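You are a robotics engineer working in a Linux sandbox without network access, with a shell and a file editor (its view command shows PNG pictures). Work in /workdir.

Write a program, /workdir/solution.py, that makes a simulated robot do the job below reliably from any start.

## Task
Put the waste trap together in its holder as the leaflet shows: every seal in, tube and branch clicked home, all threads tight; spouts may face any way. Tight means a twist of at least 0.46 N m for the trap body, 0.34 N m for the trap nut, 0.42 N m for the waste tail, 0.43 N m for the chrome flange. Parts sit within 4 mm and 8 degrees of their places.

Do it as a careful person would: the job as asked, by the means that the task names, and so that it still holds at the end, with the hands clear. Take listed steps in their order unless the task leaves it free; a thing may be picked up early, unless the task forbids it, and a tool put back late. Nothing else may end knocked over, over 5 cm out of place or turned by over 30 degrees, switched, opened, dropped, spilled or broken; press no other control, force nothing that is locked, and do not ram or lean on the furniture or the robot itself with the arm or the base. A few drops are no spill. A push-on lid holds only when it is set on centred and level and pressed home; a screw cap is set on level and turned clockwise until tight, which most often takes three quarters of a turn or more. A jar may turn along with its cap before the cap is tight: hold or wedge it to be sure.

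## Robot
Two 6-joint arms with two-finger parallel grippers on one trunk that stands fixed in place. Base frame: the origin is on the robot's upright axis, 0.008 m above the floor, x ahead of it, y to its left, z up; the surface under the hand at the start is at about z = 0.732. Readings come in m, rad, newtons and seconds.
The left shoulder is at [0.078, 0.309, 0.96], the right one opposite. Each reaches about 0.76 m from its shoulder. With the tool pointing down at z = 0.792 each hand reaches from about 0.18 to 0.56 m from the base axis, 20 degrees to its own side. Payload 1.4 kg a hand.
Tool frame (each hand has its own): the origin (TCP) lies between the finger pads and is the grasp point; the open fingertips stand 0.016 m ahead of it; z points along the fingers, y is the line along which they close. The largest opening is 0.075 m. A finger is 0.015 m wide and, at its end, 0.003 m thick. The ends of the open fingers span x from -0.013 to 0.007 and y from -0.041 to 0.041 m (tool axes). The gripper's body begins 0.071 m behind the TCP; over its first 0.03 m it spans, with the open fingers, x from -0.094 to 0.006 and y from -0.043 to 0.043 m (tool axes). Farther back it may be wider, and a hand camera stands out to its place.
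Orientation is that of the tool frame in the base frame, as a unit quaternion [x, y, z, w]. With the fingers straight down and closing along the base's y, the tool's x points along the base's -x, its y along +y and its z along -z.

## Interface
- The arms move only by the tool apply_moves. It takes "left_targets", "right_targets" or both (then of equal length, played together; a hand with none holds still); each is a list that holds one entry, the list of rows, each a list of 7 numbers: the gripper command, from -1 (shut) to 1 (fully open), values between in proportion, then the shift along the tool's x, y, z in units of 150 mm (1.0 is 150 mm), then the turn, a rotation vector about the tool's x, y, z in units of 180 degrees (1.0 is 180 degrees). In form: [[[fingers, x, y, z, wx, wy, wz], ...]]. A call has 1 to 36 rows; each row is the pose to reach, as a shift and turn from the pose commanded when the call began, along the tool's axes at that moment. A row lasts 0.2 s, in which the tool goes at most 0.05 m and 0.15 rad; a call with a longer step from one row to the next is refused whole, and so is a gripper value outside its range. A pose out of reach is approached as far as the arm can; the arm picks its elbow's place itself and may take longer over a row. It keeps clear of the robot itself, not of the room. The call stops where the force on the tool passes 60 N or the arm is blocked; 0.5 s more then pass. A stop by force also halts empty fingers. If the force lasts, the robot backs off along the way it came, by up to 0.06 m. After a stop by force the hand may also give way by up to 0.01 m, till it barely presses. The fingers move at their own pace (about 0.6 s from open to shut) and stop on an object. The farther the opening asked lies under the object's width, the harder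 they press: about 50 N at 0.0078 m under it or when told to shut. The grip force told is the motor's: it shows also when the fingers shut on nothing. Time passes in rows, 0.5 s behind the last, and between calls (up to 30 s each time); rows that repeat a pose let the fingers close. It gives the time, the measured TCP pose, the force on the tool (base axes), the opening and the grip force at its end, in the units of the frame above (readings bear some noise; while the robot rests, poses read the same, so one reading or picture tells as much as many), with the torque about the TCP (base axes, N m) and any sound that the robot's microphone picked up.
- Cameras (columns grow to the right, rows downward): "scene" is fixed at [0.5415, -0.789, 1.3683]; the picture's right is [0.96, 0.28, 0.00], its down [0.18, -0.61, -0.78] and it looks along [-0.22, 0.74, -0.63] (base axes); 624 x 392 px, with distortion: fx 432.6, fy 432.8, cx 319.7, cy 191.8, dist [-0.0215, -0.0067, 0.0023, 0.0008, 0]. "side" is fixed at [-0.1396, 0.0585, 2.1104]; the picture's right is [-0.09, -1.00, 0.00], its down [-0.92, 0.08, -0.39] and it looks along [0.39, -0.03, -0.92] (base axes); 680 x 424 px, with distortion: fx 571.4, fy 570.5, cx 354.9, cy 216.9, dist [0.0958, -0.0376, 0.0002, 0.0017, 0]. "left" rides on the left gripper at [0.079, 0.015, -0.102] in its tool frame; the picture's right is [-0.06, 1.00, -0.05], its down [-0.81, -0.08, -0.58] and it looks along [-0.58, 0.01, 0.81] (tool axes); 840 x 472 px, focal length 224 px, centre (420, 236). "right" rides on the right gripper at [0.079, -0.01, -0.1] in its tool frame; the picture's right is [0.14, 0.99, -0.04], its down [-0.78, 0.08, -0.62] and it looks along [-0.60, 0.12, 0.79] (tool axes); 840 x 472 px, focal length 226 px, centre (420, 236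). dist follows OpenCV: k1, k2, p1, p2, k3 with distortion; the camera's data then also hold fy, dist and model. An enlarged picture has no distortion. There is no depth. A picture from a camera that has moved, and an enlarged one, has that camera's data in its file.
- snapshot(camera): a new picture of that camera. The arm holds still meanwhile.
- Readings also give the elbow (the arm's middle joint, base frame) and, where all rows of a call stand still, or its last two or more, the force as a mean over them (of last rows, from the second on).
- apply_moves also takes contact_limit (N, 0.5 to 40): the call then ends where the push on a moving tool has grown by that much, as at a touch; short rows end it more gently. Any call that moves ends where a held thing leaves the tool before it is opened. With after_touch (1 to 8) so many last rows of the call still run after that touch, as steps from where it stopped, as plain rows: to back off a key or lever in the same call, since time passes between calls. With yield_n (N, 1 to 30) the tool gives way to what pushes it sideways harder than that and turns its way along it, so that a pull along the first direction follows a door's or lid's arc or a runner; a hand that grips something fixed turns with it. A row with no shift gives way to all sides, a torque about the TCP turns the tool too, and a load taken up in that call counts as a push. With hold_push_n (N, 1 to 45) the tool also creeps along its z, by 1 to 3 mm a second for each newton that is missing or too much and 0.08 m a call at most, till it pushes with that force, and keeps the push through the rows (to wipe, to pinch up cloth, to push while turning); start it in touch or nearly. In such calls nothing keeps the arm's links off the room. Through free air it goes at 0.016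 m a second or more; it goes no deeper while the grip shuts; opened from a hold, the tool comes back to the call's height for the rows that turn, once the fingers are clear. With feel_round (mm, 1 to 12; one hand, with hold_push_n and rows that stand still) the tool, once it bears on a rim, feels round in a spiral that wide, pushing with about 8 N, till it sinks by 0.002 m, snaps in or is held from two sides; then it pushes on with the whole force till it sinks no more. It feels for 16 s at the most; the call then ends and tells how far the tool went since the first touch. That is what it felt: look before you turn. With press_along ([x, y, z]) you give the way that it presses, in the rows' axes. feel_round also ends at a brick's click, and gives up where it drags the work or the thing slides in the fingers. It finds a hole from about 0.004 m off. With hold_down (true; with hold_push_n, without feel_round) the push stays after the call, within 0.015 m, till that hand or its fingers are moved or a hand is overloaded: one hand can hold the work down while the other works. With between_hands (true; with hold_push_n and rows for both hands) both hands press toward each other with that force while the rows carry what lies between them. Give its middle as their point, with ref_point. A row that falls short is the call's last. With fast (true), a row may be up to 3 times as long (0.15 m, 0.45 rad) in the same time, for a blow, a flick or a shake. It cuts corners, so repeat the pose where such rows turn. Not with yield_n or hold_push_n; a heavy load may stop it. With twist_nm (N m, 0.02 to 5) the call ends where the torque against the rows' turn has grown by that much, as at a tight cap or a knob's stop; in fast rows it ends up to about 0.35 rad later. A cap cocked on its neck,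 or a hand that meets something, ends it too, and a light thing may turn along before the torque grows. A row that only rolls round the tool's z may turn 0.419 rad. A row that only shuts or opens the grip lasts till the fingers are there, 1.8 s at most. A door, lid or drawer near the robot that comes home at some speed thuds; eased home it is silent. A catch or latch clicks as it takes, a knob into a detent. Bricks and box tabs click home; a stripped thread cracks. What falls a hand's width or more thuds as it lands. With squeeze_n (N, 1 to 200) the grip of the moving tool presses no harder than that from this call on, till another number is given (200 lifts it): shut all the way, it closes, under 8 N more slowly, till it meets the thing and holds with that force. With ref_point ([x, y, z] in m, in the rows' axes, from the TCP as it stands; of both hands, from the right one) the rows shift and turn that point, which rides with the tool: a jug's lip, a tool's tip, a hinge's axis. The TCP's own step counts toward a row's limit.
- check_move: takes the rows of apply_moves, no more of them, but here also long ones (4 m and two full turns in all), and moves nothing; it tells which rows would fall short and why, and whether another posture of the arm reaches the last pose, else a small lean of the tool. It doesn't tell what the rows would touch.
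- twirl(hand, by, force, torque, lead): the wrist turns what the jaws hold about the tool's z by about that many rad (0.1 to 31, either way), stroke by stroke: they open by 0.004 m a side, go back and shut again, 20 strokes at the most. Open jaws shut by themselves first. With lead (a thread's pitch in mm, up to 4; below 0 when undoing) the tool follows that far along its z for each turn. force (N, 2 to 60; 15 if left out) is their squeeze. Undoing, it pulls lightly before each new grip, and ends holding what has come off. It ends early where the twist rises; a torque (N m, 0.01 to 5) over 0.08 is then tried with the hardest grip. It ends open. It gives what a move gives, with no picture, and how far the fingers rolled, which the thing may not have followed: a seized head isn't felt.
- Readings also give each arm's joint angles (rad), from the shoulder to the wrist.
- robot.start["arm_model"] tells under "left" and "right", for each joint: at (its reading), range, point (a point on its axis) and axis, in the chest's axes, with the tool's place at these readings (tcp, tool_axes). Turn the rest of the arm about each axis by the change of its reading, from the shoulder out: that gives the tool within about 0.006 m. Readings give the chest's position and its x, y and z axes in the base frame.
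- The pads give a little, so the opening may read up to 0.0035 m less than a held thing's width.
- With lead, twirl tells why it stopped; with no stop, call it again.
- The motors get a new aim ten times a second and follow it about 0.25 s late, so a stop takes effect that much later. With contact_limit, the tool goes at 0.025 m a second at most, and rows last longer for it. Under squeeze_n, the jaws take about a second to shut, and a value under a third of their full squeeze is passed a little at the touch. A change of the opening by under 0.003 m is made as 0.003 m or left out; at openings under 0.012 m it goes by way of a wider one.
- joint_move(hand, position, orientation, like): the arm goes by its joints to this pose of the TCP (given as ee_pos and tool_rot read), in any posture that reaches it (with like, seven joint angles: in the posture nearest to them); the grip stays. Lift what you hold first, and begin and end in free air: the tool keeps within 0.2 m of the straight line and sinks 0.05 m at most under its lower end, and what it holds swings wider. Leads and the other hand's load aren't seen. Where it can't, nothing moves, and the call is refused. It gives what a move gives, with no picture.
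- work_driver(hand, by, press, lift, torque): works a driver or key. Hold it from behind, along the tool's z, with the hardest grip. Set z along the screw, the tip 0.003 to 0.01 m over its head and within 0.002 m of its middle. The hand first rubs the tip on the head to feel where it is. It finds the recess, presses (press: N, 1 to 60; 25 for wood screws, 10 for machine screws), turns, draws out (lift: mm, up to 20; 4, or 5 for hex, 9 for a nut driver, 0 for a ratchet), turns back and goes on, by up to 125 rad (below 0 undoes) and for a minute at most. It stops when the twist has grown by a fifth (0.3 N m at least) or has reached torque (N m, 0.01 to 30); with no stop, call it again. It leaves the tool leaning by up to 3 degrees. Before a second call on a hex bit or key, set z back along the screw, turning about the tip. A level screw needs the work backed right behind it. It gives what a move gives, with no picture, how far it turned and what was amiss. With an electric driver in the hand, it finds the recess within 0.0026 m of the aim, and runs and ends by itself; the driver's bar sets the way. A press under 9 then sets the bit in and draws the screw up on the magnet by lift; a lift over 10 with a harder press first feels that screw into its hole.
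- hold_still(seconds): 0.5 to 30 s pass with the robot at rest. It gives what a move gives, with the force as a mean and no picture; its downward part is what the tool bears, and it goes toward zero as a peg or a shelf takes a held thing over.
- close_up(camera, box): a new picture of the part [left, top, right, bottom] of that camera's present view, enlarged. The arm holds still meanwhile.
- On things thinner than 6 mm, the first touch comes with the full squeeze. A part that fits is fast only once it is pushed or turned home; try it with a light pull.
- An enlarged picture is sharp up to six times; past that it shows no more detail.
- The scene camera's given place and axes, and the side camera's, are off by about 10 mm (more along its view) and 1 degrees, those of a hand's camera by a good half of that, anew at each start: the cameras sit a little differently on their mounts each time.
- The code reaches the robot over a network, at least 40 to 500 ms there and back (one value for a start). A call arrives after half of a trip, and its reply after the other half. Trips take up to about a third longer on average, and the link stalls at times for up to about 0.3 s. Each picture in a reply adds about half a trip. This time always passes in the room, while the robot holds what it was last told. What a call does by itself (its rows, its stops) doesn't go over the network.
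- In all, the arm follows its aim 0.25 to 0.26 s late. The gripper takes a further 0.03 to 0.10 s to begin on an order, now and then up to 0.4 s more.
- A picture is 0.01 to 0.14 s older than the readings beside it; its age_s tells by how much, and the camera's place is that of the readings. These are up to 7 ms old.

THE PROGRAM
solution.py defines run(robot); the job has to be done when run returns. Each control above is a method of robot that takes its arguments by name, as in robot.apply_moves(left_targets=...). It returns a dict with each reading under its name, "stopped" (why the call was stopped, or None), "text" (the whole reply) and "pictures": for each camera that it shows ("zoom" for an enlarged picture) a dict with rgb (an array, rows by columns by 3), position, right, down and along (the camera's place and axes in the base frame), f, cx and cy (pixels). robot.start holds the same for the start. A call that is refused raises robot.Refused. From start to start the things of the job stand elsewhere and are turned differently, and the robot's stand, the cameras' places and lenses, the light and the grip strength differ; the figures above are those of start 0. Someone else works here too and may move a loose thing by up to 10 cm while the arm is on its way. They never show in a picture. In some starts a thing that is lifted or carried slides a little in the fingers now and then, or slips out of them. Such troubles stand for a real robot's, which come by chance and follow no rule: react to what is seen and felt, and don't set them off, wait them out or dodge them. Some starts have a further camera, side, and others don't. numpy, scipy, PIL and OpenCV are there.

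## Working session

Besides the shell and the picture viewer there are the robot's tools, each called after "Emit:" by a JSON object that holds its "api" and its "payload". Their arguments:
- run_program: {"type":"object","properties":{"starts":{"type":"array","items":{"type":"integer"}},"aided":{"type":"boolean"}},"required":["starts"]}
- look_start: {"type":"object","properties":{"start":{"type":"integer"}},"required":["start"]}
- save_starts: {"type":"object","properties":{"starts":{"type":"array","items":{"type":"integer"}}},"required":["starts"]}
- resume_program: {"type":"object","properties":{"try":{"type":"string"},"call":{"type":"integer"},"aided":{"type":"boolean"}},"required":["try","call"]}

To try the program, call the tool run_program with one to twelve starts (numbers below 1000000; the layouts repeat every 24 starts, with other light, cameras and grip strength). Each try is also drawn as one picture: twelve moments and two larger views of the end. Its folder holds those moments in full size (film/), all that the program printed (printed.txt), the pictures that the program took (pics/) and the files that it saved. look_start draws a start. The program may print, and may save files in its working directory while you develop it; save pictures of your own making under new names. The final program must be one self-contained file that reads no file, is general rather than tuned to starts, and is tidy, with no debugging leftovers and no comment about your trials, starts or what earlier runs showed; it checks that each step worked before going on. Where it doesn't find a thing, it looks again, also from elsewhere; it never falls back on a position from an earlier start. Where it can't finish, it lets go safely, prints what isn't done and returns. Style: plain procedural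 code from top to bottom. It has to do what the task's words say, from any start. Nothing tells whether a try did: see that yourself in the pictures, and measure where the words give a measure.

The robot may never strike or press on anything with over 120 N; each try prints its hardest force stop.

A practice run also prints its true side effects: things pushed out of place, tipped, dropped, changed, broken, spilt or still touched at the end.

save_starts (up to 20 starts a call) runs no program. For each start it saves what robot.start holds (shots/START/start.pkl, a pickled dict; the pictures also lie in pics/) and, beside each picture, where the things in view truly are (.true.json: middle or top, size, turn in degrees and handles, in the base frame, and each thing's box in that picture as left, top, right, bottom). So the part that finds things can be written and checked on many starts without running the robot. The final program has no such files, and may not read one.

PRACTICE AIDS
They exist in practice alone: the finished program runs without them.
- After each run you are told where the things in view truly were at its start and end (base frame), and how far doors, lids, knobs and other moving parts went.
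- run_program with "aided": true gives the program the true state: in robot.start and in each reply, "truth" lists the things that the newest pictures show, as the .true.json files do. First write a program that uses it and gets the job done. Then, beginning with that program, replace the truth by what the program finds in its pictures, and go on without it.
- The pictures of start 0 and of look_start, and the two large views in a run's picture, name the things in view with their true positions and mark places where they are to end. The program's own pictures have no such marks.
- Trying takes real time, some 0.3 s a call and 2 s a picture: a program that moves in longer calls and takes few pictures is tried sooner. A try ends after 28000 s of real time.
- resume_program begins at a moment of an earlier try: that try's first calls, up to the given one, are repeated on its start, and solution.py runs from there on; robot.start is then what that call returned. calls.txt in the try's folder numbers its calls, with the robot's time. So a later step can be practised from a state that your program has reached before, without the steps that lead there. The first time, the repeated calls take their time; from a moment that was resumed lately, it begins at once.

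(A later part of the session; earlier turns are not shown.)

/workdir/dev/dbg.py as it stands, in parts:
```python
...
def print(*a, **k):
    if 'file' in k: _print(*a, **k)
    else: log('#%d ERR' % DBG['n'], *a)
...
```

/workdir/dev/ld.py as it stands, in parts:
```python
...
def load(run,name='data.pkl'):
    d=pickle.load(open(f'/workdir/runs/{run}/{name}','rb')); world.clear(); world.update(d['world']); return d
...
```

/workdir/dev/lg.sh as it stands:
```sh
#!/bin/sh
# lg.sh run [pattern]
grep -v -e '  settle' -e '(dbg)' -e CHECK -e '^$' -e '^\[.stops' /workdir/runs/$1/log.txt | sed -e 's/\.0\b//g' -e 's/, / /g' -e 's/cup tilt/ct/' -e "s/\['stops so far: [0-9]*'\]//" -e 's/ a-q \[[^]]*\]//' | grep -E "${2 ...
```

```bash
cd /workdir && cat src/a_kin.py src/h_plan.py
```

```text
import cv2
import numpy as np
from scipy import ndimage
from scipy.optimize import linear_sum_assignment
from scipy.spatial.transform import Rotation

MM = 0.001
DEG = np.pi / 180
UP = np.array([0.0, 0.0, 1.0])
HANDS = ("left", "right")
SIDE = {"left": 1, "right": -1}
FULL_GAP = 0.075
PINCH = np.array([0.0, 0.0, 0.008])  # the spot between the pads through which a held part's axis runs

# Arm: swing, shoulder, elbow, wrist pitch, wrist yaw, roll (the same signs for both arms).
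UPPER_ARM, FOREARM, ELBOW_KINK = 0.264, 0.2522, 0.2402
WRIST_LINK, HAND_LINK, HAND_OFFSET = 0.074, 0.1664, 0.044
JOINT_LOW = np.array([-2.0, -1.536, 0.45, -1.536, -1.536, -2.059])
JOINT_HIGH = np.array([2.0, 2.059, 3.054, 1.536, 1.536, 2.059])

# What the program knows: the robot, its last reply, the hands, the board and the parts.
world = {}


# ---------------------------------------------------------------- geometry

def unit(v):
    return v / np.maximum(np.linalg.norm(v, axis=-1, keepdims=True), 1e-12)


def turn(vector):
    return Rotation.from_rotvec(vector).as_matrix()


def turn_vector(matrix):
    return Rotation.from_matrix(matrix).as_rotvec()


def heading(angle):
    return np.stack([np.cos(angle), np.sin(angle), 0.0 * angle], -1)


def azimuth_of(vector):
    return np.arctan2(vector[..., 1], vector[..., 0])


def tool_axes(azimuth, lean):
    """Tool axes with a level closing line; the fingers lean from straight down toward the azimuth."""
    azimuth, lean = np.broadcast_arrays(np.asarray(azimuth, float), np.asarray(lean, float))
    ahead, cos, sin = heading(azimuth), np.cos(lean)[..., None], np.sin(lean)[..., None]
    return np.stack([-cos * ahead - sin * UP, heading(azimuth + np.pi / 2), sin * ahead - cos * UP], -1)


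def shoulder(hand):
    return np.array([0.06, 0.3 * SIDE[hand], 0.96])


def arm_at(hand, q):
    """Tool position, tool axes, and the shoulder, elbow, wrist and hand joints' places."""
    swing, lift, bend, pitch, yaw, roll = np.moveaxis(np.asarray(q, float), -1, 0)
    out, across = heading(swing), heading(swing + np.pi / 2)

    def direction(angle):
        return np.sin(angle)[..., None] * out + np.cos(angle)[..., None] * UP

    root = shoulder(hand) + 0.02 * out
    elbow = root + UPPER_ARM * direction(lift)
    wrist = elbow + FOREARM * direction(lift + bend - ELBOW_KINK)
    link, level_x = direction(lift + bend + pitch), direction(lift + bend + pitch + np.pi / 2)
    knuckle = wrist + WRIST_LINK * link
    z = np.cos(yaw)[..., None] * link + np.sin(yaw)[..., None] * across
    x = np.cos(roll)[..., None] * level_x + np.sin(roll)[..., None] * np.cross(z, level_x)
    axes = np.stack([x, np.cross(z, x), z], -1)
    return knuckle + HAND_LINK * z + HAND_OFFSET * x, axes, np.stack([root, elbow, wrist, knuckle], -2)


def joints_for(hand, position, axes):
    x, z = axes[..., 0], axes[..., 2]
    knuckle = position - HAND_LINK * z - HAND_OFFSET * x - shoulder(hand)
    swing = azimuth_of(knuckle)
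    out, across = heading(swing), heading(swing + np.pi / 2)
    yaw = np.arcsin(np.clip((z * across).sum(-1), -1, 1))
    link = np.arctan2((z * out).sum(-1), z[..., 2])
    link = np.where(link < -np.pi / 4, link + 2 * np.pi, link)
    far = (knuckle * out).sum(-1) - 0.02 - WRIST_LINK * np.sin(link)
    high = knuckle[..., 2] - WRIST_LINK * np.cos(link)
    bend = np.arccos(np.clip((far ** 2 + high ** 2 - UPPER_ARM ** 2 - FOREARM ** 2) / (2 * UPPER_ARM * FOREARM), -1, 1))
    lift = np.arctan2(far, high) - np.arctan2(FOREARM * np.sin(bend), UPPER_ARM + FOREARM * np.cos(bend))
    level_x = np.cos(link)[..., None] * out - np.sin(link)[..., None] * UP
    roll = np.arctan2((x * np.cross(z, level_x)).sum(-1), (x * level_x).sum(-1))
    return np.stack([swing, lift, bend + ELBOW_KINK, link - lift - bend - ELBOW_KINK, yaw, roll], -1)


def joint_room(q):
    """How far, in rad, the joint that is nearest to an end of its range is from it."""
    return np.minimum(q - JOINT_LOW, JOINT_HIGH - q).min(-1)


# ---------------------------------------------------------------- keeping clear of things

# Spheres (x, y, z, radius) in mm along the tool's axes; a finger's y counts from its pad.
FINGER_SPHERES = np.array([(x, radius - 0.3, z, radius) for z, radius, xs in [
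    (14.5, 1.5, (5, 0, -5)), (8, 2.5, (4.5, -4, -11)), (0, 3.5, (3.5, -7, -17)), (-12, 5, (2.5, -12, -26)),
    (-28, 9, (0, -19, -38)), (-48, 13, (-3, -28, -53)), (-70, 15, (-5, -40, -72))] for x in xs]) * MM
HAND_SPHERES = np.array([(-19, 20, -90, 30), (-19, -20, -90, 30), (-69, 20, -90, 30), (-69, -20, -90, 30), (-44, 0, -125, 46),
                         (-44, 0, -166, 48), (20, 0, -120, 24), (50, 0, -114, 22)]) * MM


def load_spheres(load):
    name, (first, second) = load["name"], across_axes(load["axis"])
    angles, size = np.arange(10)[:, None] * np.pi / 5, min(6 * MM, height_of(name) / 2)
    rim = (radius_of(name) - size) * (np.cos(angles) * first + np.sin(angles) * second)
    spheres = [np.c_[load["foot"] + rim + height * load["axis"], np.full(10, size)] for height in (size, height_of(name) - size)]
    return np.vstack(spheres + [np.r_[foot + axis * (length - radius / 2), 1.2 * radius] for foot, axis, radius, length in cylinders_of(load)[1:]])


def box_distance(points, half):
    outside = np.abs(points) - half
    return np.linalg.norm(np.maximum(outside, 0), axis=-1) + np.minimum(outside.max(-1), 0)


def room_distance(points, ignore):
    """Distance from the parts, their bars, the holder, the leaflet, what stands beside the board, and the robot's trunk."""
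    board, along = world["board"], world["board"]["axes"][:, 1]
    shapes = [shape for part in world["parts"].values() for shape in cylinders_of(part)[part["name"] in ignore:]]
    for ring_place in world["bars"]:
        half = radius_of(ring_place["name"]) + 5 * MM
        shapes.append((ring_place["foot"] - 6 * MM * UP - half * along, along, 7.5 * MM, 2 * half))
    local = (points - board["centre"]) @ board["axes"]
    far, aside, high = local[..., 0], np.abs(local[..., 1]), local[..., 2]
    nearest = np.minimum.reduce([
        box_distance(local - [0.0425, 0, 0], [0.05, 0.05, 0.016]),
        np.maximum.reduce([0.47 * (high + 0.011) - 0.88 * (far - 0.194), aside - 0.25, high - 0.27]),
        np.maximum.reduce([0.8 * high - 0.6 * (far - 0.21), 0.2 - far, high - 0.27]),
        np.maximum.reduce([0.85 * (high - 0.015) - 0.53 * (aside - 0.405), 0.405 - aside, -0.12 - far, high - 0.2]),
        box_distance(points - [0, 0, 0.82], [0.172, 0.47, 0.043])])
    for shape in shapes:
        nearest = np.minimum(nearest, cylinder_distance(points, *shape))
    return nearest


def clearance(hand, q, gap, load=None, ignore=(), landing=False):
    """How near the arm at joint angles q, and what it holds, come to anything.

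    In a landing the fingers and their load may come right down to the board.
    """
    position, axes, joints = arm_at(hand, q)
    finger = FINGER_SPHERES + [0, gap / 2, 0, 0]
    low = np.vstack([finger, finger * [1, -1, 1, 1]] + ([load_spheres(load)] if load else []))
    lens, frame = world[hand]["mount"]
    camera = [np.r_[lens + world[hand]["fit"][6:9] * MM - behind * frame[:, 2], 18 * MM] for behind in (7 * MM, 26 * MM)]
    local = np.vstack([low, HAND_SPHERES, *camera])
    forearm = np.array([[0, 0, 1, 0], [0, 0.25, 0.75, 0], [0, 0.5, 0.5, 0]]) @ joints
    centres = np.concatenate([position[..., None, :] + local[:, :3] @ np.swapaxes(axes, -1, -2), forearm], -2)
    radii = np.r_[local[:, 3], 0.05, 0.045, 0.045]
    over_board = centres[..., 2] - board_height() - radii
    if landing:
        leeway = np.where(np.arange(len(low)) < 2 * len(finger), 1 * MM, 6 * MM)
        over_board[..., :len(low)] = 5 * (over_board[..., :len(low)] + leeway)
    return np.minimum(room_distance(centres, ignore) - radii, over_board).min(-1)


def free_path(hand, goal, gap):
    """Waypoints to true joint angles that keep clear of everything."""
    start, state, rng = true_joints(hand), world[hand], np.random.default_rng(0)

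    def free(q):
        return clearance(hand, q, max(gap, state["gap"]), state["load"])

    def raised(q, count):
        position, axes, _ = arm_at(hand, q)
        shifts = rng.uniform(0.01, 0.2, (count, 1)) * UP - rng.uniform(-0.02, 0.16, (count, 1)) * heading(q[0])
        return joints_for(hand, position + shifts, np.broadcast_to(axes, (count, 3, 3)))

    def costs(vias):
        corners = np.concatenate([np.broadcast_to(start, vias[:, :1].shape), vias, np.broadcast_to(goal, vias[:, :1].shape)], 1)
        path = np.concatenate([np.linspace(corners[:, i], corners[:, i + 1], 10 + 8 * (i == 1), axis=1) for i in range(3)], 1)
        places = arm_at(hand, path)[0]
        wanted = np.minimum.reduce([np.full(path.shape[:2], 0.025)] + [
            min(free(end), 0.025) - 0.002 + 0.25 * np.linalg.norm(places - arm_at(hand, end)[0], axis=-1) for end in (start, goal)])
        lacking = np.maximum(wanted - free(path), 0).max(1)
        astray = np.maximum(beyond_board(places) + 0.04, 0).mean(1) * (state["load"] is not None)
        return lacking, 200 * lacking + np.linalg.norm(np.diff(places, axis=1), axis=-1).sum(1) + 10 * astray

    vias = np.linspace(start, goal, 4)[None, 1:3]
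    if costs(vias)[0][0] > 0:
        middle = raised((start + goal) / 2, 30)
        vias = np.concatenate([vias, np.stack([middle, (middle + 3 * goal) / 4], 1), np.stack([raised(start, 70), raised(goal, 70)], 1)])
        vias = np.clip(vias, JOINT_LOW + 0.08, JOINT_HIGH - 0.08)
        vias = vias[[costs(vias)[1].argmin()]]
    return [*vias[0], goal]


def travel(hand, goal, gap=None, rest=0):
    gap = world[hand]["gap"] if gap is None else gap
    for _ in range(3):
        if world[hand]["stopped"]:
            renew_command(hand)
        if go(hand, free_path(hand, goal, gap), gap=gap, rest=rest):
            rise(hand, 0.04)
        elif np.abs(world[hand]["aim"] - read_joints(hand)).max() < 4 * DEG:
            return
        world[hand]["stopped"] = True
    raise RuntimeError(f"something is in the {hand} arm's way")


def park(hand):
    if np.abs(true_joints(hand) - park_joints(hand)).max() > 0.15:
        travel(hand, park_joints(hand))


def nearest_hand(spot):
    return HANDS[int(spot[1] < 0)]


def take_turn(hand):
    """Only one arm is over the board at a time."""
    park(HANDS[hand == "left"])


# ---------------------------------------------------------------- choosing grasps and viewpoints

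# Where a part is held, across its top, across its foot or by its wall:
# height of the fingertips over its foot, and its width there, in mm.
GRIPS = {"trap body": (53.5, 41.3), "dip tube": (48, 32), "yellow slip ring": (-4.5, 40), "trap nut": (6, 50.8),
         "hose branch": (42.5, 41.4), "blue washer": (-5, 51), "waste tail": (25, 38.8), "overflow collar": (5.5, 51),
         "chrome flange": (15, 58), "basin stopper": (16, 15)}
FOOT_GRIPS = {"trap body": (13, 59), "dip tube": (22, 32), "trap nut": (18, 50.8), "hose branch": (9, 41), "waste tail": (16, 51),
              "chrome flange": (15, 30.8), "basin stopper": (8, 22.8)}
WALL_GRIPS = {"black cup seal": (-1.2, 3.3), "red pipe seal": (-1.2, 3), "blue washer": (-1.2, 3.9), "orange sink seal": (-0.5, 6.5)}
EITHER_WAY_UP = (*RINGS, "overflow collar")
LEANS = np.r_[-175:50:5, 50:60:2, 60:181:5]  # finest where the arm is at the end of its reach


def is_soft(name):
    """Whether a ring has to be taken by its wall to stay round. The washer, taken off its bar, also does in a grip across."""
    return name in WALL_GRIPS and not (name == "blue washer" and world["washer on bar"])


def grip_on(name):
    return np.multiply((WALL_GRIPS if is_soft(name) else GRIPS)[name], MM)


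def opening_for(load):
    return min(FULL_GAP, load["width"] + (11 if load["side"] else 15 if load["name"] == "dip tube" else 22) * MM)


def as_held(name, lean, side=0):
    """A part in the tool's frame when the fingers lean by that much against its axis; a seal stands out to one side."""
    axis = np.array([-np.sin(lean), 0, -np.cos(lean)])
    height = grip_on(name)[0] + 6.6 * MM * abs(np.sin(lean)) + 8 * MM * np.cos(lean)
    aside = side * (radius_of(name) - grip_on(name)[1] / 2)
    return dict(solid(name, PINCH - height * axis + [0, aside, 0], axis), lean=lean, side=side, width=grip_on(name)[1])


def by_foot(load):
    """The same hold, moved to the part's foot."""
    height, width = np.multiply(FOOT_GRIPS[load["name"]], MM)
    height += 8 * MM * np.cos(load["lean"]) - 6.6 * MM * abs(np.sin(load["lean"]))
    return dict(load, foot=PINCH - height * load["axis"], width=width)


def by_spout(load):
    """The same hold, moved to the end of the part's spout."""
    (height, radius, reach), spout = SPOUTS[load["name"]], np.cross(load["axis"], [0, 1, 0])
    return dict(load, foot=PINCH - (height + 5 * MM) * load["axis"] - (reach - 6 * MM) * spout, spout=spout, width=2 * radius)


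def ways_to_hold(name, leans):
    return [as_held(name, lean * DEG, side) for lean in leans for side in ((-1, 1) if is_soft(name) else (0,))]


def tips_under(load):
    """How far the fingertips reach below a held part's foot."""
    return ((load["foot"] - FINGER_OUTLINE[3:5]) @ load["axis"]).max()


def tilted_to(axis):
    """The shortest turn from upright to the axis."""
    return turn(unit(np.cross(UP, axis) + [1e-9, 0, 0]) * np.arccos(np.clip(axis[2], -1, 1)))


def joints_holding(hand, load, foot, spin, axis=UP):
    """Joint angles that bring a held part to a place; spin is the tool's azimuth about the part's axis."""
    across = unit(np.array([0, 1, 0]) - load["axis"][1] * load["axis"])
    axes = tilted_to(axis) @ turn(np.multiply.outer(spin, UP)) @ np.array([np.cross(across, load["axis"]), across, load["axis"]])
    position = foot - axes @ load["foot"]
    return joints_for(hand, position, np.broadcast_to(axes, (*position.shape, 3)))


def strain(hand, q, gap, load=None, ignore=()):
    """A cost for joint angles: high near obstacles and joint limits, infinite where the arm cannot be."""
    room = np.minimum(joint_room(q), joint_room(q - world[hand]["fit"][:6] * DEG))
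    cost, possible = np.full(room.shape, np.inf), room > 0.03
    if possible.any():
        free, (_, _, bend, _, yaw, roll) = clearance(hand, q[possible], gap, load, ignore, landing=True), q[possible].T
        cost[possible] = (np.where(free > -2 * MM, 4 * np.exp(-np.maximum(free, -0.01) / (3.5 * MM)), np.inf)
                          + 2 * np.exp(-room[possible] / 0.1) + 3 * np.maximum(1.25 - bend, 0) ** 2 + 0.3 * yaw ** 2 + 0.1 * roll ** 2)
    return cost


SPINS = np.arange(-180, 180, 8) * DEG


def best_spin(hand, load, pose, rise, ignore=(), carried=False, staying=False):
    """Cost and spin of the best way to hold a part in a pose and at some height above that.

    With staying, the way in which the hand already stands over it is favoured.
    """
    support = board_height() + (0 if is_lying(pose) else max(tips_under(load) + 3 * MM, 0))
    sunk = max(support - extent(pose)[0], -6 * MM * is_lying(pose))
    feet = pose["foot"] + (sunk + np.array([0, 0.5, 1])[:, None, None] * rise) * UP
    q = joints_holding(hand, load, feet, SPINS, pose["axis"])
    cost = strain(hand, q, opening_for(load), load if carried else None, (load["name"], *ignore)).max(0)
    if load["spout"].any() and not carried:
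        cost += (np.linalg.norm(arm_at(hand, q[0])[1] @ load["spout"] - pose["spout"], axis=1) / (12 * DEG)) ** 4
    if staying:
        cost -= 2 * np.exp(-(np.abs(q[2] - true_joints(hand)).max(1) / 0.4) ** 2)
    return cost.min(), SPINS[cost.argmin()]


def hover_height(part):
    """How far over its grasp the hand first looks at a part."""
    return 0.03 + max(0.0, extent(part)[1] - (part["foot"] + grip_on(part["name"])[0] * part["axis"])[2])


def over_trap(part):
    return np.linalg.norm((middle_of(part) - world["parts"]["trap cup"]["foot"])[:2]) < 0.035


def on_bar(part):
    return part["foot"][2] > board_height() + BAR_HEIGHT / 2 and not over_trap(part)


def best_grasp(hand, load, part, staying=False):
    """The best way to get a part as it lies into this hold: cost, the pose that it is taken to have, and spin."""
    poses = [(0.0, part)]
    gripped = part["foot"] + sum(((PINCH - load["foot"]) @ load[way]) * part[way] for way in ("axis", "spout"))
    if is_lying(part):
        poses += [((angle / 3) ** 2, moved(part, 0, angle * DEG * UP, gripped)) for angle in (-10, -5, 5, 10)]
        if part["name"] in EITHER_WAY_UP:
            poses += [(cost, turned_over(pose)) for cost, pose in poses]
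    elif 0 < part["axis"][2] < np.cos(3 * DEG):
        poses.append((np.arccos(part["axis"][2]) / (10 * DEG), moved(part, 0, -turn_vector(tilted_to(part["axis"])), gripped)))
    options = []
    missed = sum(2 * np.exp(-((load["lean"] - lean) / 0.2) ** 2) for *hold, lean in world["missed"] if hold == [hand, load["side"]])
    for extra, pose in poses:
        cost, spin = best_spin(hand, load, pose, hover_height(pose), world["fitted"] if over_trap(pose) else (), staying=staying)
        options.append((cost + extra + missed, pose, spin))
    return min(options, key=lambda option: option[0])


def viewpoints(hand, spot, lowest, seed=0):
    """Free joint angles at which a hand, at least so high over a spot, has that in view, and its lines of sight to it."""
    rng = np.random.default_rng(seed)
    axes = tool_axes(rng.uniform(-np.pi, np.pi, 9000), rng.uniform(-30, 40, 9000) * DEG)
    position = spot + rng.uniform([-0.2, -0.2, lowest], [0.15, 0.2, lowest + 0.09], (9000, 3))
    place, frame = world[hand]["mount"]
    sight = spot - position - axes @ place
    seen = np.einsum("ni,nij->nj", unit(sight), axes @ frame)
    q = joints_for(hand, position, axes)
    usable = (joint_room(q) > 0.12) & (np.abs(seen[:, 0]) < 0.45) & (seen[:, 1] < -0.15) & (seen[:, 1] > -0.5) & (seen[:, 2] > 0)
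    usable[usable] = clearance(hand, q[usable], world[hand]["gap"]) > 0.02
    return q[usable], sight[usable]


def view_from_above(hand, spot, taken=()):
    """Take a wide picture of a spot from a steep and near viewpoint that differs from those of the views taken."""
    q, sight = viewpoints(hand, spot, 0.11, len(taken))
    worth = -unit(sight)[:, 2] - 2 * np.linalg.norm(sight, axis=1)
    for view in taken:
        worth -= 0.6 * np.exp(-(np.linalg.norm(unit(sight) - unit(spot - view["place"]), axis=1) / 0.45) ** 2)
    if not len(q):
        return []
    take_turn(hand)
    travel(hand, q[worth.argmax()], rest=2)
    return [look(hand)]
```

```bash
cd /workdir && cat > dev/u8.py <<'EOF'
import sys, pickle, glob, numpy as np
run, names = sys.argv[1], sys.argv[2].split(',')
last = None
for f in sorted(glob.glob('/workdir/runs/%s/m/*.pkl' % run), key=lambda f: int(f.split('_')[-1][:-4])):
    T = pickle.load(open(f, 'rb'))['truth']
    cur = [(n, np.round(np.array(T[n]['centre']) * 1e3).tolist(), T[n].get('yaw'), T[n].get('tilt')) for n in names if n in T]
    if cur != last: print(f.split('/')[-1], cur)
    last = cur
EOF
python3 dev/u8.py 042_start63 'trap cup,trap body' | cut -c1-200; grep -n 'stroke' runs/042_start63/log.txt | cut -c1-150
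```

```text
066_1.pkl [('trap cup', [504.0, 27.0, 769.0], -94.0, 0), ('trap body', [460.0, -151.0, 775.0], 29.0, 0)]
071_2.pkl [('trap cup', [504.0, 26.0, 769.0], -94.0, 0), ('trap body', [460.0, -151.0, 775.0], 29.0, 0)]
093_13.pkl [('trap cup', [504.0, 27.0, 769.0], -95.0, 0), ('trap body', [460.0, -151.0, 775.0], 29.0, 0)]
098_17.pkl [('trap cup', [504.0, 26.0, 769.0], -96.0, 0), ('trap body', [460.0, -151.0, 775.0], 29.0, 0)]
100_19.pkl [('trap cup', [504.0, 26.0, 769.0], -95.0, 0), ('trap body', [460.0, -151.0, 775.0], 29.0, 0)]
108_22.pkl [('trap cup', [504.0, 26.0, 769.0], -95.0, 0), ('trap body', [456.0, -151.0, 818.0], 29.0, 0)]
119_23.pkl [('trap cup', [504.0, 26.0, 769.0], -95.0, 0), ('trap body', [467.0, -119.0, 775.0], 33.0, 0)]
124_24.pkl [('trap cup', [504.0, 26.0, 769.0], -95.0, 0), ('trap body', [467.0, -119.0, 817.0], 34.0, 0)]
126_25.pkl [('trap cup', [504.0, 26.0, 769.0], -95.0, 0), ('trap body', [512.0, 30.0, 859.0], 43.0, 1)]
132_27.pkl [('trap cup', [504.0, 26.0, 769.0], -95.0, 0), ('trap body', [510.0, 31.0, 834.0], 43.0, 2)]
136_29.pkl [('trap cup', [504.0, 26.0, 769.0], -95.0, 0), ('trap body', [512.0, 35.0, 839.0], 43.0, 1)]
146_31.pkl [('trap cup', [504.0, 27.0, 769.0], -94.0, 0), ('trap body', [512.0, 34.0, 822.0], 43.0, 0)]
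192_32.pkl [('trap cup', [504.0, 26.0, 769.0], -96.0, 0), ('trap body', [495.0, 20.0, 815.0], -146.0, 0)]
253_47.pkl [('trap cup', [504.0, 26.0, 769.0], -95.0, 0), ('trap body', [495.0, 20.0, 815.0], -145.0, 0)]
281_61.pkl [('trap cup', [504.0, 26.0, 769.0], -95.0, 0), ('trap body', [494.0, 19.0, 815.0], -145.0, 0)]
288_63.pkl [('trap cup', [504.0, 26.0, 769.0], -95.0, 0), ('trap body', [495.0, 20.0, 815.0], -145.0, 0)]
295_67.pkl [('trap cup', [504.0, 27.0, 769.0], -95.0, 0), ('trap body', [495.0, 20.0, 815.0], -145.0, 0)]
304_73.pkl [('trap cup', [504.0, 26.0, 769.0], -95.0, 0), ('trap body', [495.0, 20.0, 815.0], -145.0, 0)]
307_75.pkl [('trap cup', [504.0, 27.0, 769.0], -95.0, 0), ('trap body', [495.0, 20.0, 815.0], -145.0, 0)]
375_92.pkl [('trap cup', [504.0, 26.0, 769.0], -94.0, 0), ('trap body', [495.0, 19.0, 815.0], -144.0, 0)]
380_93.pkl [('trap cup', [495.0, 30.0, 785.0], -92.0, 2), ('trap body', [487.0, 22.0, 831.0], -143.0, 2)]
382_94.pkl [('trap cup', [494.0, 30.0, 785.0], -92.0, 0), ('trap body', [485.0, 23.0, 831.0], -143.0, 0)]
395_102.pkl [('trap cup', [494.0, 30.0, 785.0], -92.0, 0), ('trap body', [485.0, 23.0, 831.0], -142.0, 0)]
438_114.pkl [('trap cup', [495.0, 30.0, 785.0], -92.0, 1), ('trap body', [486.0, 23.0, 831.0], -142.0, 1)]
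442_115.pkl [('trap cup', [494.0, 30.0, 785.0], -92.0, 0), ('trap body', [485.0, 23.0, 831.0], -142.0, 0)]
455_119.pkl [('trap cup', [494.0, 30.0, 785.0], -93.0, 0), ('trap body', [485.0, 24.0, 831.0], -143.0, 0)]
483_125.pkl [('trap cup', [495.0, 30.0, 785.0], -92.0, 0), ('trap body', [486.0, 23.0, 831.0], -142.0, 0)]
513_136.pkl [('trap cup', [508.0, 72.0, 790.0], 140.0, 104), ('trap body', [524.0, 114.0, 774.0], 153.0, 104)]
46:  stroke 36..-17 turned 54 twist 0.03 [0.6, -1.4, -1.9] 40.0  T [-1.0, 0.0, -6.0] t1 ct1 yaws [-96.0]
48:  stroke 92..-16 turned 163 twist 0.14 [-2.0, -3.1, -0.1] 38.9  T [-0.0, -0.0, -7.0] t1 ct1 yaws [-96.0]
50:  stroke 92..-16 turned 273 twist 0.08 [-0.4, -0.8, -0.1] 40.0  T [-0.0, -1.0, -8.0] t1 ct1 yaws [-96.0]
52:  stroke 92..-17 turned 383 twist 0.09 [-2.3, -3.9, -1.2] 39.6  T [-2.0, -1.0, -8.0] t1 ct1 yaws [-96.0]
54:  stroke 92..-17 turned 493 twist 0.04 [2.7, 2.9, 3.5] 39.6  T [-1.0, 0.0, -10.0] t1 ct1 yaws [-96.0]
56:  stroke 92..-17 turned 603 twist 0.07 [-2.2, -3.4, 0.1] 40.0  T [-1.0, -0.0, -11.0] t1 ct1 yaws [-96.0]
58:  stroke 92..-17 turned 713 twist 0.05 [-1.4, -0.5, -0.7] 39.2  T [-1.0, -0.0, -11.0] t1 ct1 yaws [-96.0]
60:  stroke 92..-17 turned 822 twist 0.07 [-2.6, -2.7, -0.5] 40.0  T [-1.0, 0.0, -11.0] t1 ct1 yaws [-96.0]
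63:  stroke 92..2 turned 912 twist -0.03 [1.2, 1.1, 3.6] 40.0 STOP T [-1.0, -0.0, -13.0] t1 ct1 yaws [-94.0]
232:  stroke -31..-111 turned 80 twist 0.04 [-2.0, 1.0, -1.3] 49.0  T [0.0, 0.0, -48.0] t1 ct1 yaws [-111.0]
234:  stroke 48..-111 turned 240 twist 0.00 [-3.7, 1.7, 1.5] 50.0  T [1.0, 0.0, -49.0] t5 ct5 yaws [-149.0]
```

```bash
cd /workdir && sh dev/lg.sh 042_start63 '.' 150 | awk '/PICK red/{f=1} f' | head -28; sh dev/lg.sh 042_start55 '.' 150 | awk '/PICK red/{f=1} /RESULT red/{print; f=0} f'; grep -h 'on trap' runs/04[012]_*/log.txt runs/03[6-9]_*/log.txt | grep -E 'red|black|orange|blue' | awk '{print}' | sed -e 's/.*on trap //' | awk '{t=$(NF-1); sub("t","",t); k=$1; b=int(t/5)*5; c[k" "b]++} END{for(x in c) print x, c[x]}' | sort -k1,1 -k2,2n | tr '\n' ';'; cat dev/raw.py
```

```text
#251 PICK red pipe seal left lean 30 1 t 538
#260 picked gap 2.2 off [1 -1.1 -1.9] [3.8 -18.6 1.5]
#262 joint [3.4 5.1 20.3] 14 F [2 -1 -0] ax [1 0.4] T [3 6 21] t13 ct0
#265 joint [-0.9 0.7 5.1] 14 F [2 -1 -0] ax [1.2 0.2] T [0 1 5] t14 ct0
#268 joint [1.6 1.8 6.8] 14 F [1 -1 -0] ax [1.1 0.2] T [2 3 7] t13 ct0
#273 joint [0.8 2.4 -2.5] 15 F [1 0 -1] ax [1.2 0.3] T [1 3 -2] t15 ct0
#276 joint [1.1 2.3 1.4] 16 F [-1 2 -0] ax [1.2 0.3] T [2 3 2] t15 ct0
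#279 joint [1.6 1.9 -0.2] 17 F [-2 0 0] ax [1.1 0.3] T [2 3 -0] t16 ct0
#281 joint [2.1 1.1 -2] 13 F [3 0 2] ax [0.8 -0] T [2 1 -1] t12 ct1
#288 joint [0.4 0.4 8.8] 14 F [2 -0 -1] ax [1 0.4] T [0 1 9] t13 ct0
#290 joint [1 2.2 7.6] 13 F [-1 -0 -0] ax [1.1 0.3] T [1 3 8] t13 ct0
#295 joint [1.6 1.2 -2.1] 14 F [0 0 -0] ax [1.1 0.3] T [2 1 -1] t13 ct0
#297 joint [1.7 2 1.5] 14 F [3 -1 -1] ax [1 0.2] T [2 2 2] t13 ct0
#302 joint [0.7 2.5 -2.6] 14 F [1 -1 1] ax [1.1 0.3] T [1 3 -2] t14 ct0
#304 joint [0.6 1.4 -3] 13 F [2 -0 0] ax [0.8 -0] T [0 2 -2] t12 ct0
#307 joint [0.7 1.8 6.7] 12 F [-0 -0 0] ax [1 0.3] T [1 2 7] t12 ct0
#312 joint [0.4 2.6 -1.7] 13 F [1 1 0] ax [1.1 0.3] T [1 3 -1] t13 ct0
#314 joint [0.8 1.1 -3.9] 22 F [1 -0 0] ax [1.1 0.3] T [2 1 -3] t22 ct0
#318 ERR Mishap: the red pipe seal slipped out of the fingers.
#320 on trap red pipe seal [2 -5.2] 35 0.74 oh 5.1 T [2 2 -5] t35 ct0
#330 on trap red pipe seal [2.1 -5.6] 33 0.68 oh 4.9 T [2 2 -5] t33 ct0
#339 on trap red pipe seal [2 -5.4] 33 0.69 oh 4.9 T [2 2 -5] t33 ct0
#350 on trap red pipe seal [1.8 -5.3] 32 0.72 oh 4.4 T [2 2 -5] t32 ct0
#363 on trap red pipe seal [1.9 -5.3] 32 0.72 oh 4.4 T [2 2 -5] t32 ct0
#363 SEARCHED red pipe seal true [498 34 878] tilt 32 beyond -126 found ([2 1 -0] 33)
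#363 PICK red pipe seal left lean 30 -1 t 673
#373 ERR Mishap: the grasp missed the red pipe seal.
#373 PICK red pipe seal left lean 30 1 t 688
#314 PICK red pipe seal left lean 20 1 t 735
#323 picked gap 3.6 off [-1 -1.3 -1.1] [1.8 -7.6 -0.1]
#325 joint [2.2 8.7 26.7] 13 F [-3 2 -0] ax [0.3 0.5] T [2 10 28] t13 ct0
#331 joint [1 2.4 5.4] 13 F [-2 0 -0] ax [0.3 0.4] T [1 3 6] t13 ct0
#336 joint [3.4 0.1 0.2] 14 F [1 -1 1] ax [0.3 0.4] T [4 1 1] t14 ct0
#341 joint [2.1 2.1 -1] 14 F [0 -0 0] ax [0.4 0.4] T [2 3 -0] t14 ct0
#343 joint [1.8 2.3 -2.9] 13 F [1 -0 1] ax [-0.3 -0.1] T [1 3 -2] t12 ct1
#346 joint [4 1.2 5.9] 14 F [2 -0 0] ax [-1.2 0.1] T [3 1 6] t13 ct1
#348 joint [1.9 2 5.7] 14 F [-0 -0 -0] ax [-1.1 0] T [1 2 6] t13 ct1
#353 joint [-0.2 0.8 -1.8] 14 F [2 -0 -1] ax [-0 0.4] T [0 2 -1] t13 ct0
#358 joint [1.1 1.8 2.4] 13 F [-1 0 -0] ax [0.3 0.3] T [1 2 3] t13 ct0
#363 joint [2.4 0.6 -0.7] 13 F [1 -2 1] ax [0.4 0.2] T [3 1 -0] t13 ct0
#365 joint [0.4 0.6 -1.6] 12 F [1 0 -1] ax [0.3 0.4] T [1 1 -1] t12 ct0
#367 on trap red pipe seal [1.7 -3.5] 16 0.6 oh 2.4 T [2 1 -3] t16 ct0
#384 on trap red pipe seal [1.2 -5.3] 30 0.64 oh 3.5 T [2 1 -5] t30 ct0
#396 on trap red pipe seal [0.8 -5.3] 27 0.67 oh 2.6 T [1 1 -5] t26 ct0
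#406 on trap red pipe seal [0.7 -5.3] 26 0.66 oh 2.5 T [1 1 -5] t26 ct0
#416 on trap red pipe seal [0.7 -5.1] 26 0.64 oh 2.5 T [1 0 -5] t26 ct0
#416 ERR Mishap: the red pipe seal does not sit in its place.
#416 PICK red pipe seal left lean 30 -1 t 855
#426 ERR Mishap: the grasp missed the red pipe seal.
#426 PICK red pipe seal left lean 35 1 t 869
#436 picked gap 3 off [0.4 -1 0.7] [0.5 -1 -0.4]
#438 joint [2.3 1.5 23.8] 12 F [2 -1 0] ax [0.2 0.3] T [1 3 25] t13 ct0
#443 joint [1 3 6.2] 13 F [1 -1 -1] ax [0.2 0.2] T [1 4 7] t13 ct0
#448 joint [1.4 2.3 -0.5] 13 F [2 -1 0] ax [0.4 0.2] T [2 3 1] t13 ct0
#450 joint [0.4 0 -1.9] 14 F [1 0 0] ax [0.2 -0.1] T [1 1 -0] t14 ct0
#452 on trap red pipe seal [1.3 -3.7] 14 0.59 oh 1.8 T [2 1 -3] t14 ct0
RESULT red pipe seal T [2 1 -3] t14 ct0 seat 43.5 t 897 01:58:01
black 0 1;black 5 25;black 10 14;black 15 3;blue 0 31;orange 0 21;orange 5 4;orange 10 1;red 0 1;red 5 9;red 10 24;red 15 5;red 20 2;red 25 3;red 30 6;red 35 1;# raw pictures: raw.py cols scale run:n[,n..] ...
exec(open('/workdir/dev/ld.py').read())
ims=[];lab=[]
for a in sys.argv[3:]:
    run,ns=a.split(':')
    for n in ns.split(','):
        f=sorted(glob.glob(f'/workdir/runs/{run}/m/{int(n):03d}_*.pkl'))[0]
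        ims.append(unpack(pickle.load(open(f,'rb'))['view'])['rgb']); lab.append(run+':'+n)
mont('/workdir/dev/a.png',ims,int(sys.argv[1]),float(sys.argv[2]),lab)
```

```bash
cd /workdir && for r in runs/03[5-9]_* runs/04[0-2]_*; do n=${r#runs/}; sh dev/lg.sh $n '.' 150 2>/dev/null | awk -v n=$n '/PICK red/{f=1} /RESULT yellow/{f=0} f&&/joint/&&!y{j++} f&&/on trap red/{sub(/.*seal /,""); s=s" | "$3" oh"$6} /PICK yellow/{y=1} f&&/started/{t=t" ("$(NF-7)$(NF-2)$(NF-1)")"} END{if(s!="")print n, "looks",j, s, "Y:", t}'; done | cut -c1-200
```

```text
036_start10 looks 4  | 15 oh2.7 | 15 oh2.7 | 15 oh2.7 | 9 oh-1000 Y:  (t0-3]t14) (t6-6]t2) (t1-8]t9) (t1-10]t1)
036_start11 looks 17  | 13 oh0.9 Y:  (t1-13]t5)
036_start18 looks 9  | 13 oh2.1 Y:  (t0-8]t13) (t1-10]t1)
036_start19 looks 4  | 5 oh-1000 | 5 oh-1000 Y:  (t2-7]t2) (t3-7]t1) (t0-8]t4) (t1-10]t1)
036_start20 looks 5  | 13 oh0.2 Y:  (t3-7]t9) (t1-8]t6) (t1-14]t8)
036_start21 looks 23  | 19 oh1.3 Y:  (t1-8]t9) (t0-15]t8)
036_start22 looks 5  | 9 oh-1000 Y:  (t1-7]t12) (t1-16]t6)
036_start4 looks 7  | 14 oh1.6 Y:  (t1-7]t6) (t1-17]t6)
036_start6 looks 5  | 10 oh-1000 Y:  (t0-7]t9) (t1-18]t9)
036_start7 looks 6  | 8 oh-1000 Y:  (t0-14]t11)
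036_start8 looks 5  | 10 oh0.8 Y:  (t1-14]t9)
036_start9 looks 10  | 7 oh-1000 Y:  (t3-10]t10) (t4-11]t2) (t0-14]t9)
041_start10 looks 5  | 14 oh0.6 Y:  (t1-17]t9)
041_start18 looks 6  | 9 oh1.1 Y:  (t1-8]t11) (t1-11]t11) (t1-15]t11)
041_start21 looks 5  | 14 oh1.5 Y:  (t0-31]t6)
041_start23 looks 11  | 30 oh3.1 | 24 oh1.7 Y:  (t1-6]t22) (t0-9]t14) (t0-9]t14) (t1-22]t11)
041_start25 looks 9  | 12 oh0.3 Y:  (t1-7]t8) (t0-12]t8)
041_start27 looks 9  | 7 oh0.4 Y:  (t0-7]t7) (t6-9]t10) (t1-9]t9) (t1-12]t7)
041_start32 looks 5  | 11 oh-1000 Y:  (t0-14]t5)
041_start33 looks 19  | 14 oh1.8 | 10 oh1.2 Y:  (t0-3]t9) (t1-3]t8) (t2-3]t8) (t1-3]t10) (t2-6]t2) (t0-12]t1)
041_start37 looks 5  | 13 oh0.8 Y:  (t0-7]t9) (t1-23]t9)
041_start43 looks 17  | 12 oh0.4 Y:  (t0-4]t0) (t0-5]t2) (t1-14]t2)
041_start44 looks 4  | 18 oh0.9 Y:  (t1-8]t13) (t0-17]t13)
041_start6 looks 4  | 15 oh0.8 Y:  (t1-7]t12) (t1-6]t11) (t0-18]t7)
042_start48 looks 4  | 10 oh-1000 Y:  (t1-6]t7) (t1-6]t7) (t1-15]t5)
042_start50 looks 5  | 7 oh-1000 Y:  (t7-12]t7)
042_start52 looks 5  | 10 oh-1000 Y:  (t6-30]t7)
042_start53 looks 5  | 11 oh-1000 Y:  (t3-22]t8)
042_start55 looks 15  | 16 oh2.4 | 30 oh3.5 | 27 oh2.6 | 26 oh2.5 | 26 oh2.5 | 14 oh1.8 Y:  (t0-4]t15) (t3-28]t8)
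042_start59 looks 12  | 16 oh0.9 Y:  (t0-6]t5) (t1-6]t3) (t0-16]t2)
042_start60 looks 4  | 9 oh-1000 Y:  (t1-17]t8)
042_start62 looks 4  | 14 oh1.2 Y:  (t0-4]t12) (t0-7]t7) (t1-8]t6) (t1-12]t6)
042_start63 looks 21  | 35 oh5.1 | 33 oh4.9 | 33 oh4.9 | 32 oh4.4 | 32 oh4.4 | 11 oh0.7 Y:  (t1-4]t2) (t4-6]t4) (t0-10]t0)
042_start64 looks 5  | 20 oh1.7 Y:  (t1-7]t14) (t1-15]t11)
042_start70 looks 5  | 12 oh0.3 Y:  (t1-14]t1)
```

```bash
cd /workdir && ls runs/042_start63/m | tr '\n' ' ' | grep -o '3[0-9][0-9]_[0-9]*' | tr '\n' ' '; python3 dev/raw.py 3 0.55 042_start63:304,314,320,363,375,380; grep -n -B1 -A6 '#373 PICK' runs/042_start63/log.txt | cut -c1-200
```

```text
302_71 302_72 304_73 304_74 307_75 307_76 312_77 312_78 314_79 314_80 320_81 320_82 330_83 330_84 339_85 339_86 350_87 350_88 363_89 363_90 365_91 375_92 380_93 382_94 382_95 385_96 385_97 388_98 388_99 393_100 393_101 395_102 395_103 397_104 397_105 399_106 147-#373 ERR Mishap: the grasp missed the red pipe seal.
148:#373 PICK red pipe seal left lean 30 1 t 688
149-  settle 1 [0.7, 0.1, 3.7] [-0.4, -0.3, -0.2]
150-#380 picked gap 2.9 off [-1.7, -2.3, 0.7] [0.1, -1.5, -0.0]
151-#382 joint [9.7, 0.8, 7.1] 14 F [1.0, -2.0, -0.0] ax [-0.5, 0.5] T [11.0, 0.0, 7.0] t13 ct0
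152-  settle 1 [-0.3, 1.3, -2.6] [-0.7, -0.4, -1.8]
153-#385 joint [1.9, 1.2, 3.8] 12 F [-0.0, 0.0, -1.0] ax [1.1, 0.2] T [1.0, 2.0, 5.0] t12 ct0
154-  settle 2 [0.8, -0.7, -2.9] [-0.2, 0.6, 1.8]
```

View /workdir/dev/a.png

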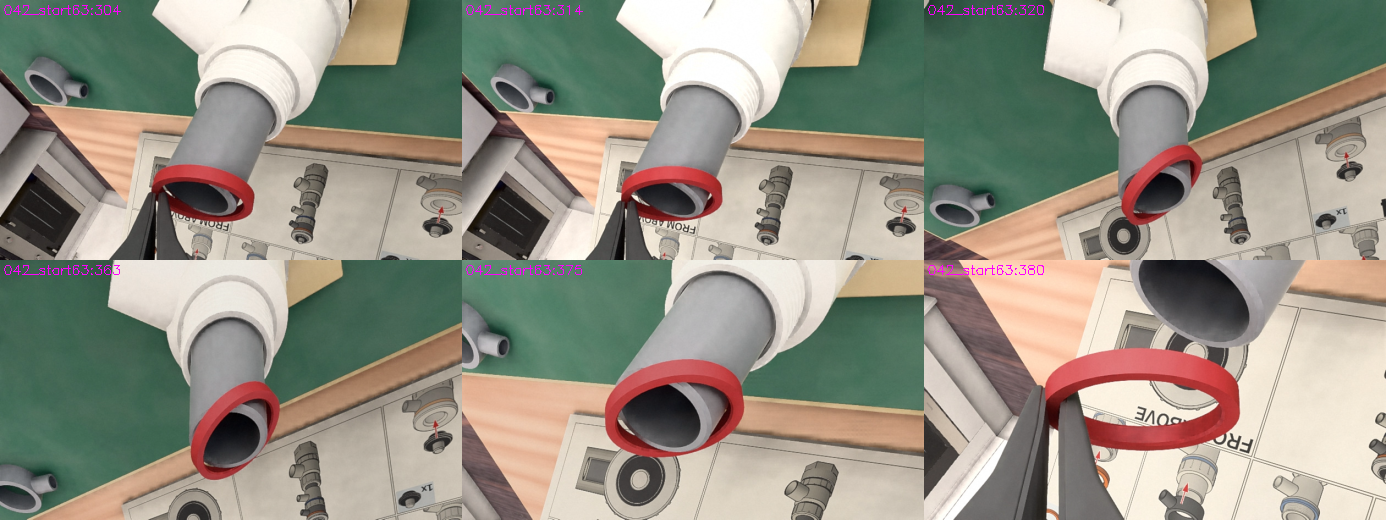

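```bash
cd /workdir; for s in 48 52 59 60 62 64 70; do echo "== $s"; sh dev/lg.sh 042_start$s 'ERR|RIGHT|TEST (pop|tip)|SEARCHED|CRASH|heard: pop' 150 | grep -v 'slipped out'; done
```

```text
== 48
#99 SEARCHED black cup seal true [403 35 746] tilt 17 beyond -145 found ([1 -2 3] 0)
#110 ERR Mishap: the grasp missed the black cup seal.
#275 SEARCHED red pipe seal true [408 -106 740] tilt 0 beyond -168 found ([-0 2 1] 0)
#424 SEARCHED hose branch true [496 28 768] tilt 57 beyond -108 found ([-11 -4 -5] 82)
TEST pop
#581 SEARCHED overflow collar true [450 -178 746] tilt 0 beyond -113 found ([-13 12 5] 0)
#708 SEARCHED basin stopper true [541 132 752] tilt 0 beyond -85 found ([2 -3 1] 0)
#741 ERR The trap is put together.
== 52
#71 ERR Mishap: the grasp missed the black cup seal.
#73 ERR Mishap: the black cup seal is not where it was.
#79 SEARCHED black cup seal true [394 161 747] tilt 11 beyond -64 found ([7 6 -4] 0)
#136 SEARCHED trap body true [438 -64 772] tilt 0 beyond -152 found ([9 1 -6] 0)
#331 SEARCHED yellow slip ring true [461 245 748] tilt 23 beyond -113 found ([12 3 3] 0)
#472 SEARCHED blue washer true [490 -158 740] tilt 0 beyond -122 found ([-9 7 1] 0)
#556 TEST tip T [-8 4 -12] t13 ct13
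#570 ERR Mishap: the trap does not stand as it did.
#578 RIGHT 10
#587 RIGHTED 0
#630 SEARCHED orange sink seal true [463 134 741] tilt 0 beyond -137 found ([7 5 1] 0)
#783 ERR The trap is put together.
== 59
#111 SEARCHED trap body true [445 7 773] tilt 0 beyond -86 found ([-9 4 4] 0)
#284 SEARCHED yellow slip ring true [508 193 743] tilt 0 beyond -166 found ([-2 1 3] 0)
#469 SEARCHED blue washer true [380 242 742] tilt 0 beyond -62 found ([-2 -4 6] 0)
TEST pop
#656 SEARCHED orange sink seal true [488 2 743] tilt 0 beyond -128 found ([2 1 4] 0)
#779 ERR The trap is put together.
== 60
#81 SEARCHED black cup seal true [410 216 752] tilt 0 beyond -131 found ([-0 -2 -2] 0)
#228 SEARCHED red pipe seal true [458 -55 752] tilt 0 beyond -121 found ([1 -0 3] 0)
#345 SEARCHED hose branch true [372 324 777] tilt 0 beyond -117 found ([13 7 1] 0)
#373 ERR Mishap: the grasp missed the blue washer.
#477 SEARCHED overflow collar true [476 47 768] tilt 90 beyond -160 found ([-9 -0 5] 90)
#666 SEARCHED basin stopper true [621 276 761] tilt 34 beyond 5 found ([4 -1 2] 52)
#714 ERR The trap is put together.
== 62
#197 SEARCHED dip tube true [557 -216 771] tilt 90 beyond -65 found ([2 0 3] 90)
#403 SEARCHED trap nut true [385 -141 766] tilt 0 beyond -96 found ([1 -4 4] 0)
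#511 SEARCHED waste tail true [488 85 776] tilt 0 beyond -144 found ([-5 -4 1] 0)
#598 SEARCHED orange sink seal true [457 94 763] tilt 13 beyond -112 found ([-3 -5 4] 0)
#609 ERR Mishap: the grasp missed the orange sink seal.
#647 SEARCHED chrome flange true [387 -247 769] tilt 180 beyond -122 found ([-110 64 18] 90)
#649 ERR Mishap: the chrome flange is not where it was.
#655 SEARCHED chrome flange true [387 -247 769] tilt 180 beyond -122 found ([3 -3 3] 180)
#673 ERR Mishap: the chrome flange is not where it was.
#679 SEARCHED chrome flange true [510 -343 775] tilt 56 beyond -81 found ([4 -1 2] 56)
#747 TEST tip T [-3 -2 -18] t12 ct12
#776 ERR Mishap: the trap does not stand as it did.
#785 RIGHT 9
#793 RIGHTED 0
#827 ERR The trap is put together.
== 64
#80 SEARCHED black cup seal true [361 158 751] tilt 15 beyond -124 found ([-2 -2 -3] 0)
#260 SEARCHED red pipe seal true [415 194 744] tilt 0 beyond -165 found ([-1 -1 1] 0)
#404 SEARCHED hose branch true [555 126 761] tilt 82 beyond -27 found ([11 6 3] 82)
#421 SEARCHED hose branch true [548 135 761] tilt 82 beyond -34 found ([11 4 3] 82)
#431 ERR Mishap: the grasp missed the hose branch.
#557 SEARCHED overflow collar true [525 -19 750] tilt 0 beyond -60 found ([8 4 2] 0)
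#578 SEARCHED overflow collar true [522 -15 750] tilt 0 beyond -63 found ([9 2 2] 0)
#693 SEARCHED basin stopper true [294 131 754] tilt 131 beyond -57 found ([2 -1 4] 131)
#705 ERR Mishap: the grasp missed the basin stopper.
#714 ERR Mishap: the grasp missed the basin stopper.
#737 ERR Mishap: the basin stopper is not where it was.
#743 SEARCHED basin stopper true [394 -53 746] tilt 0 beyond -153 found ([5 3 10] 0)
#753 ERR Mishap: the trap does not stand as it did.
#762 RIGHT 14
#770 RIGHTED 0
#802 ERR The trap is put together.
== 70
#101 SEARCHED trap body true [494 -151 775] tilt 0 beyond -140 found ([-20 1 2] 0)
#279 SEARCHED yellow slip ring true [483 180 746] tilt 0 beyond -134 found ([7 3 3] 0)
#422 SEARCHED blue washer true [318 203 746] tilt 0 beyond -49 found ([9 9 3] 0)
#546 SEARCHED orange sink seal true [523 -102 747] tilt 0 beyond -109 found ([-9 1 1] 0)
#596 SEARCHED chrome flange true [451 -87 759] tilt 0 beyond -165 found ([-8 6 0] 0)
#682 ERR The trap is put together.
```

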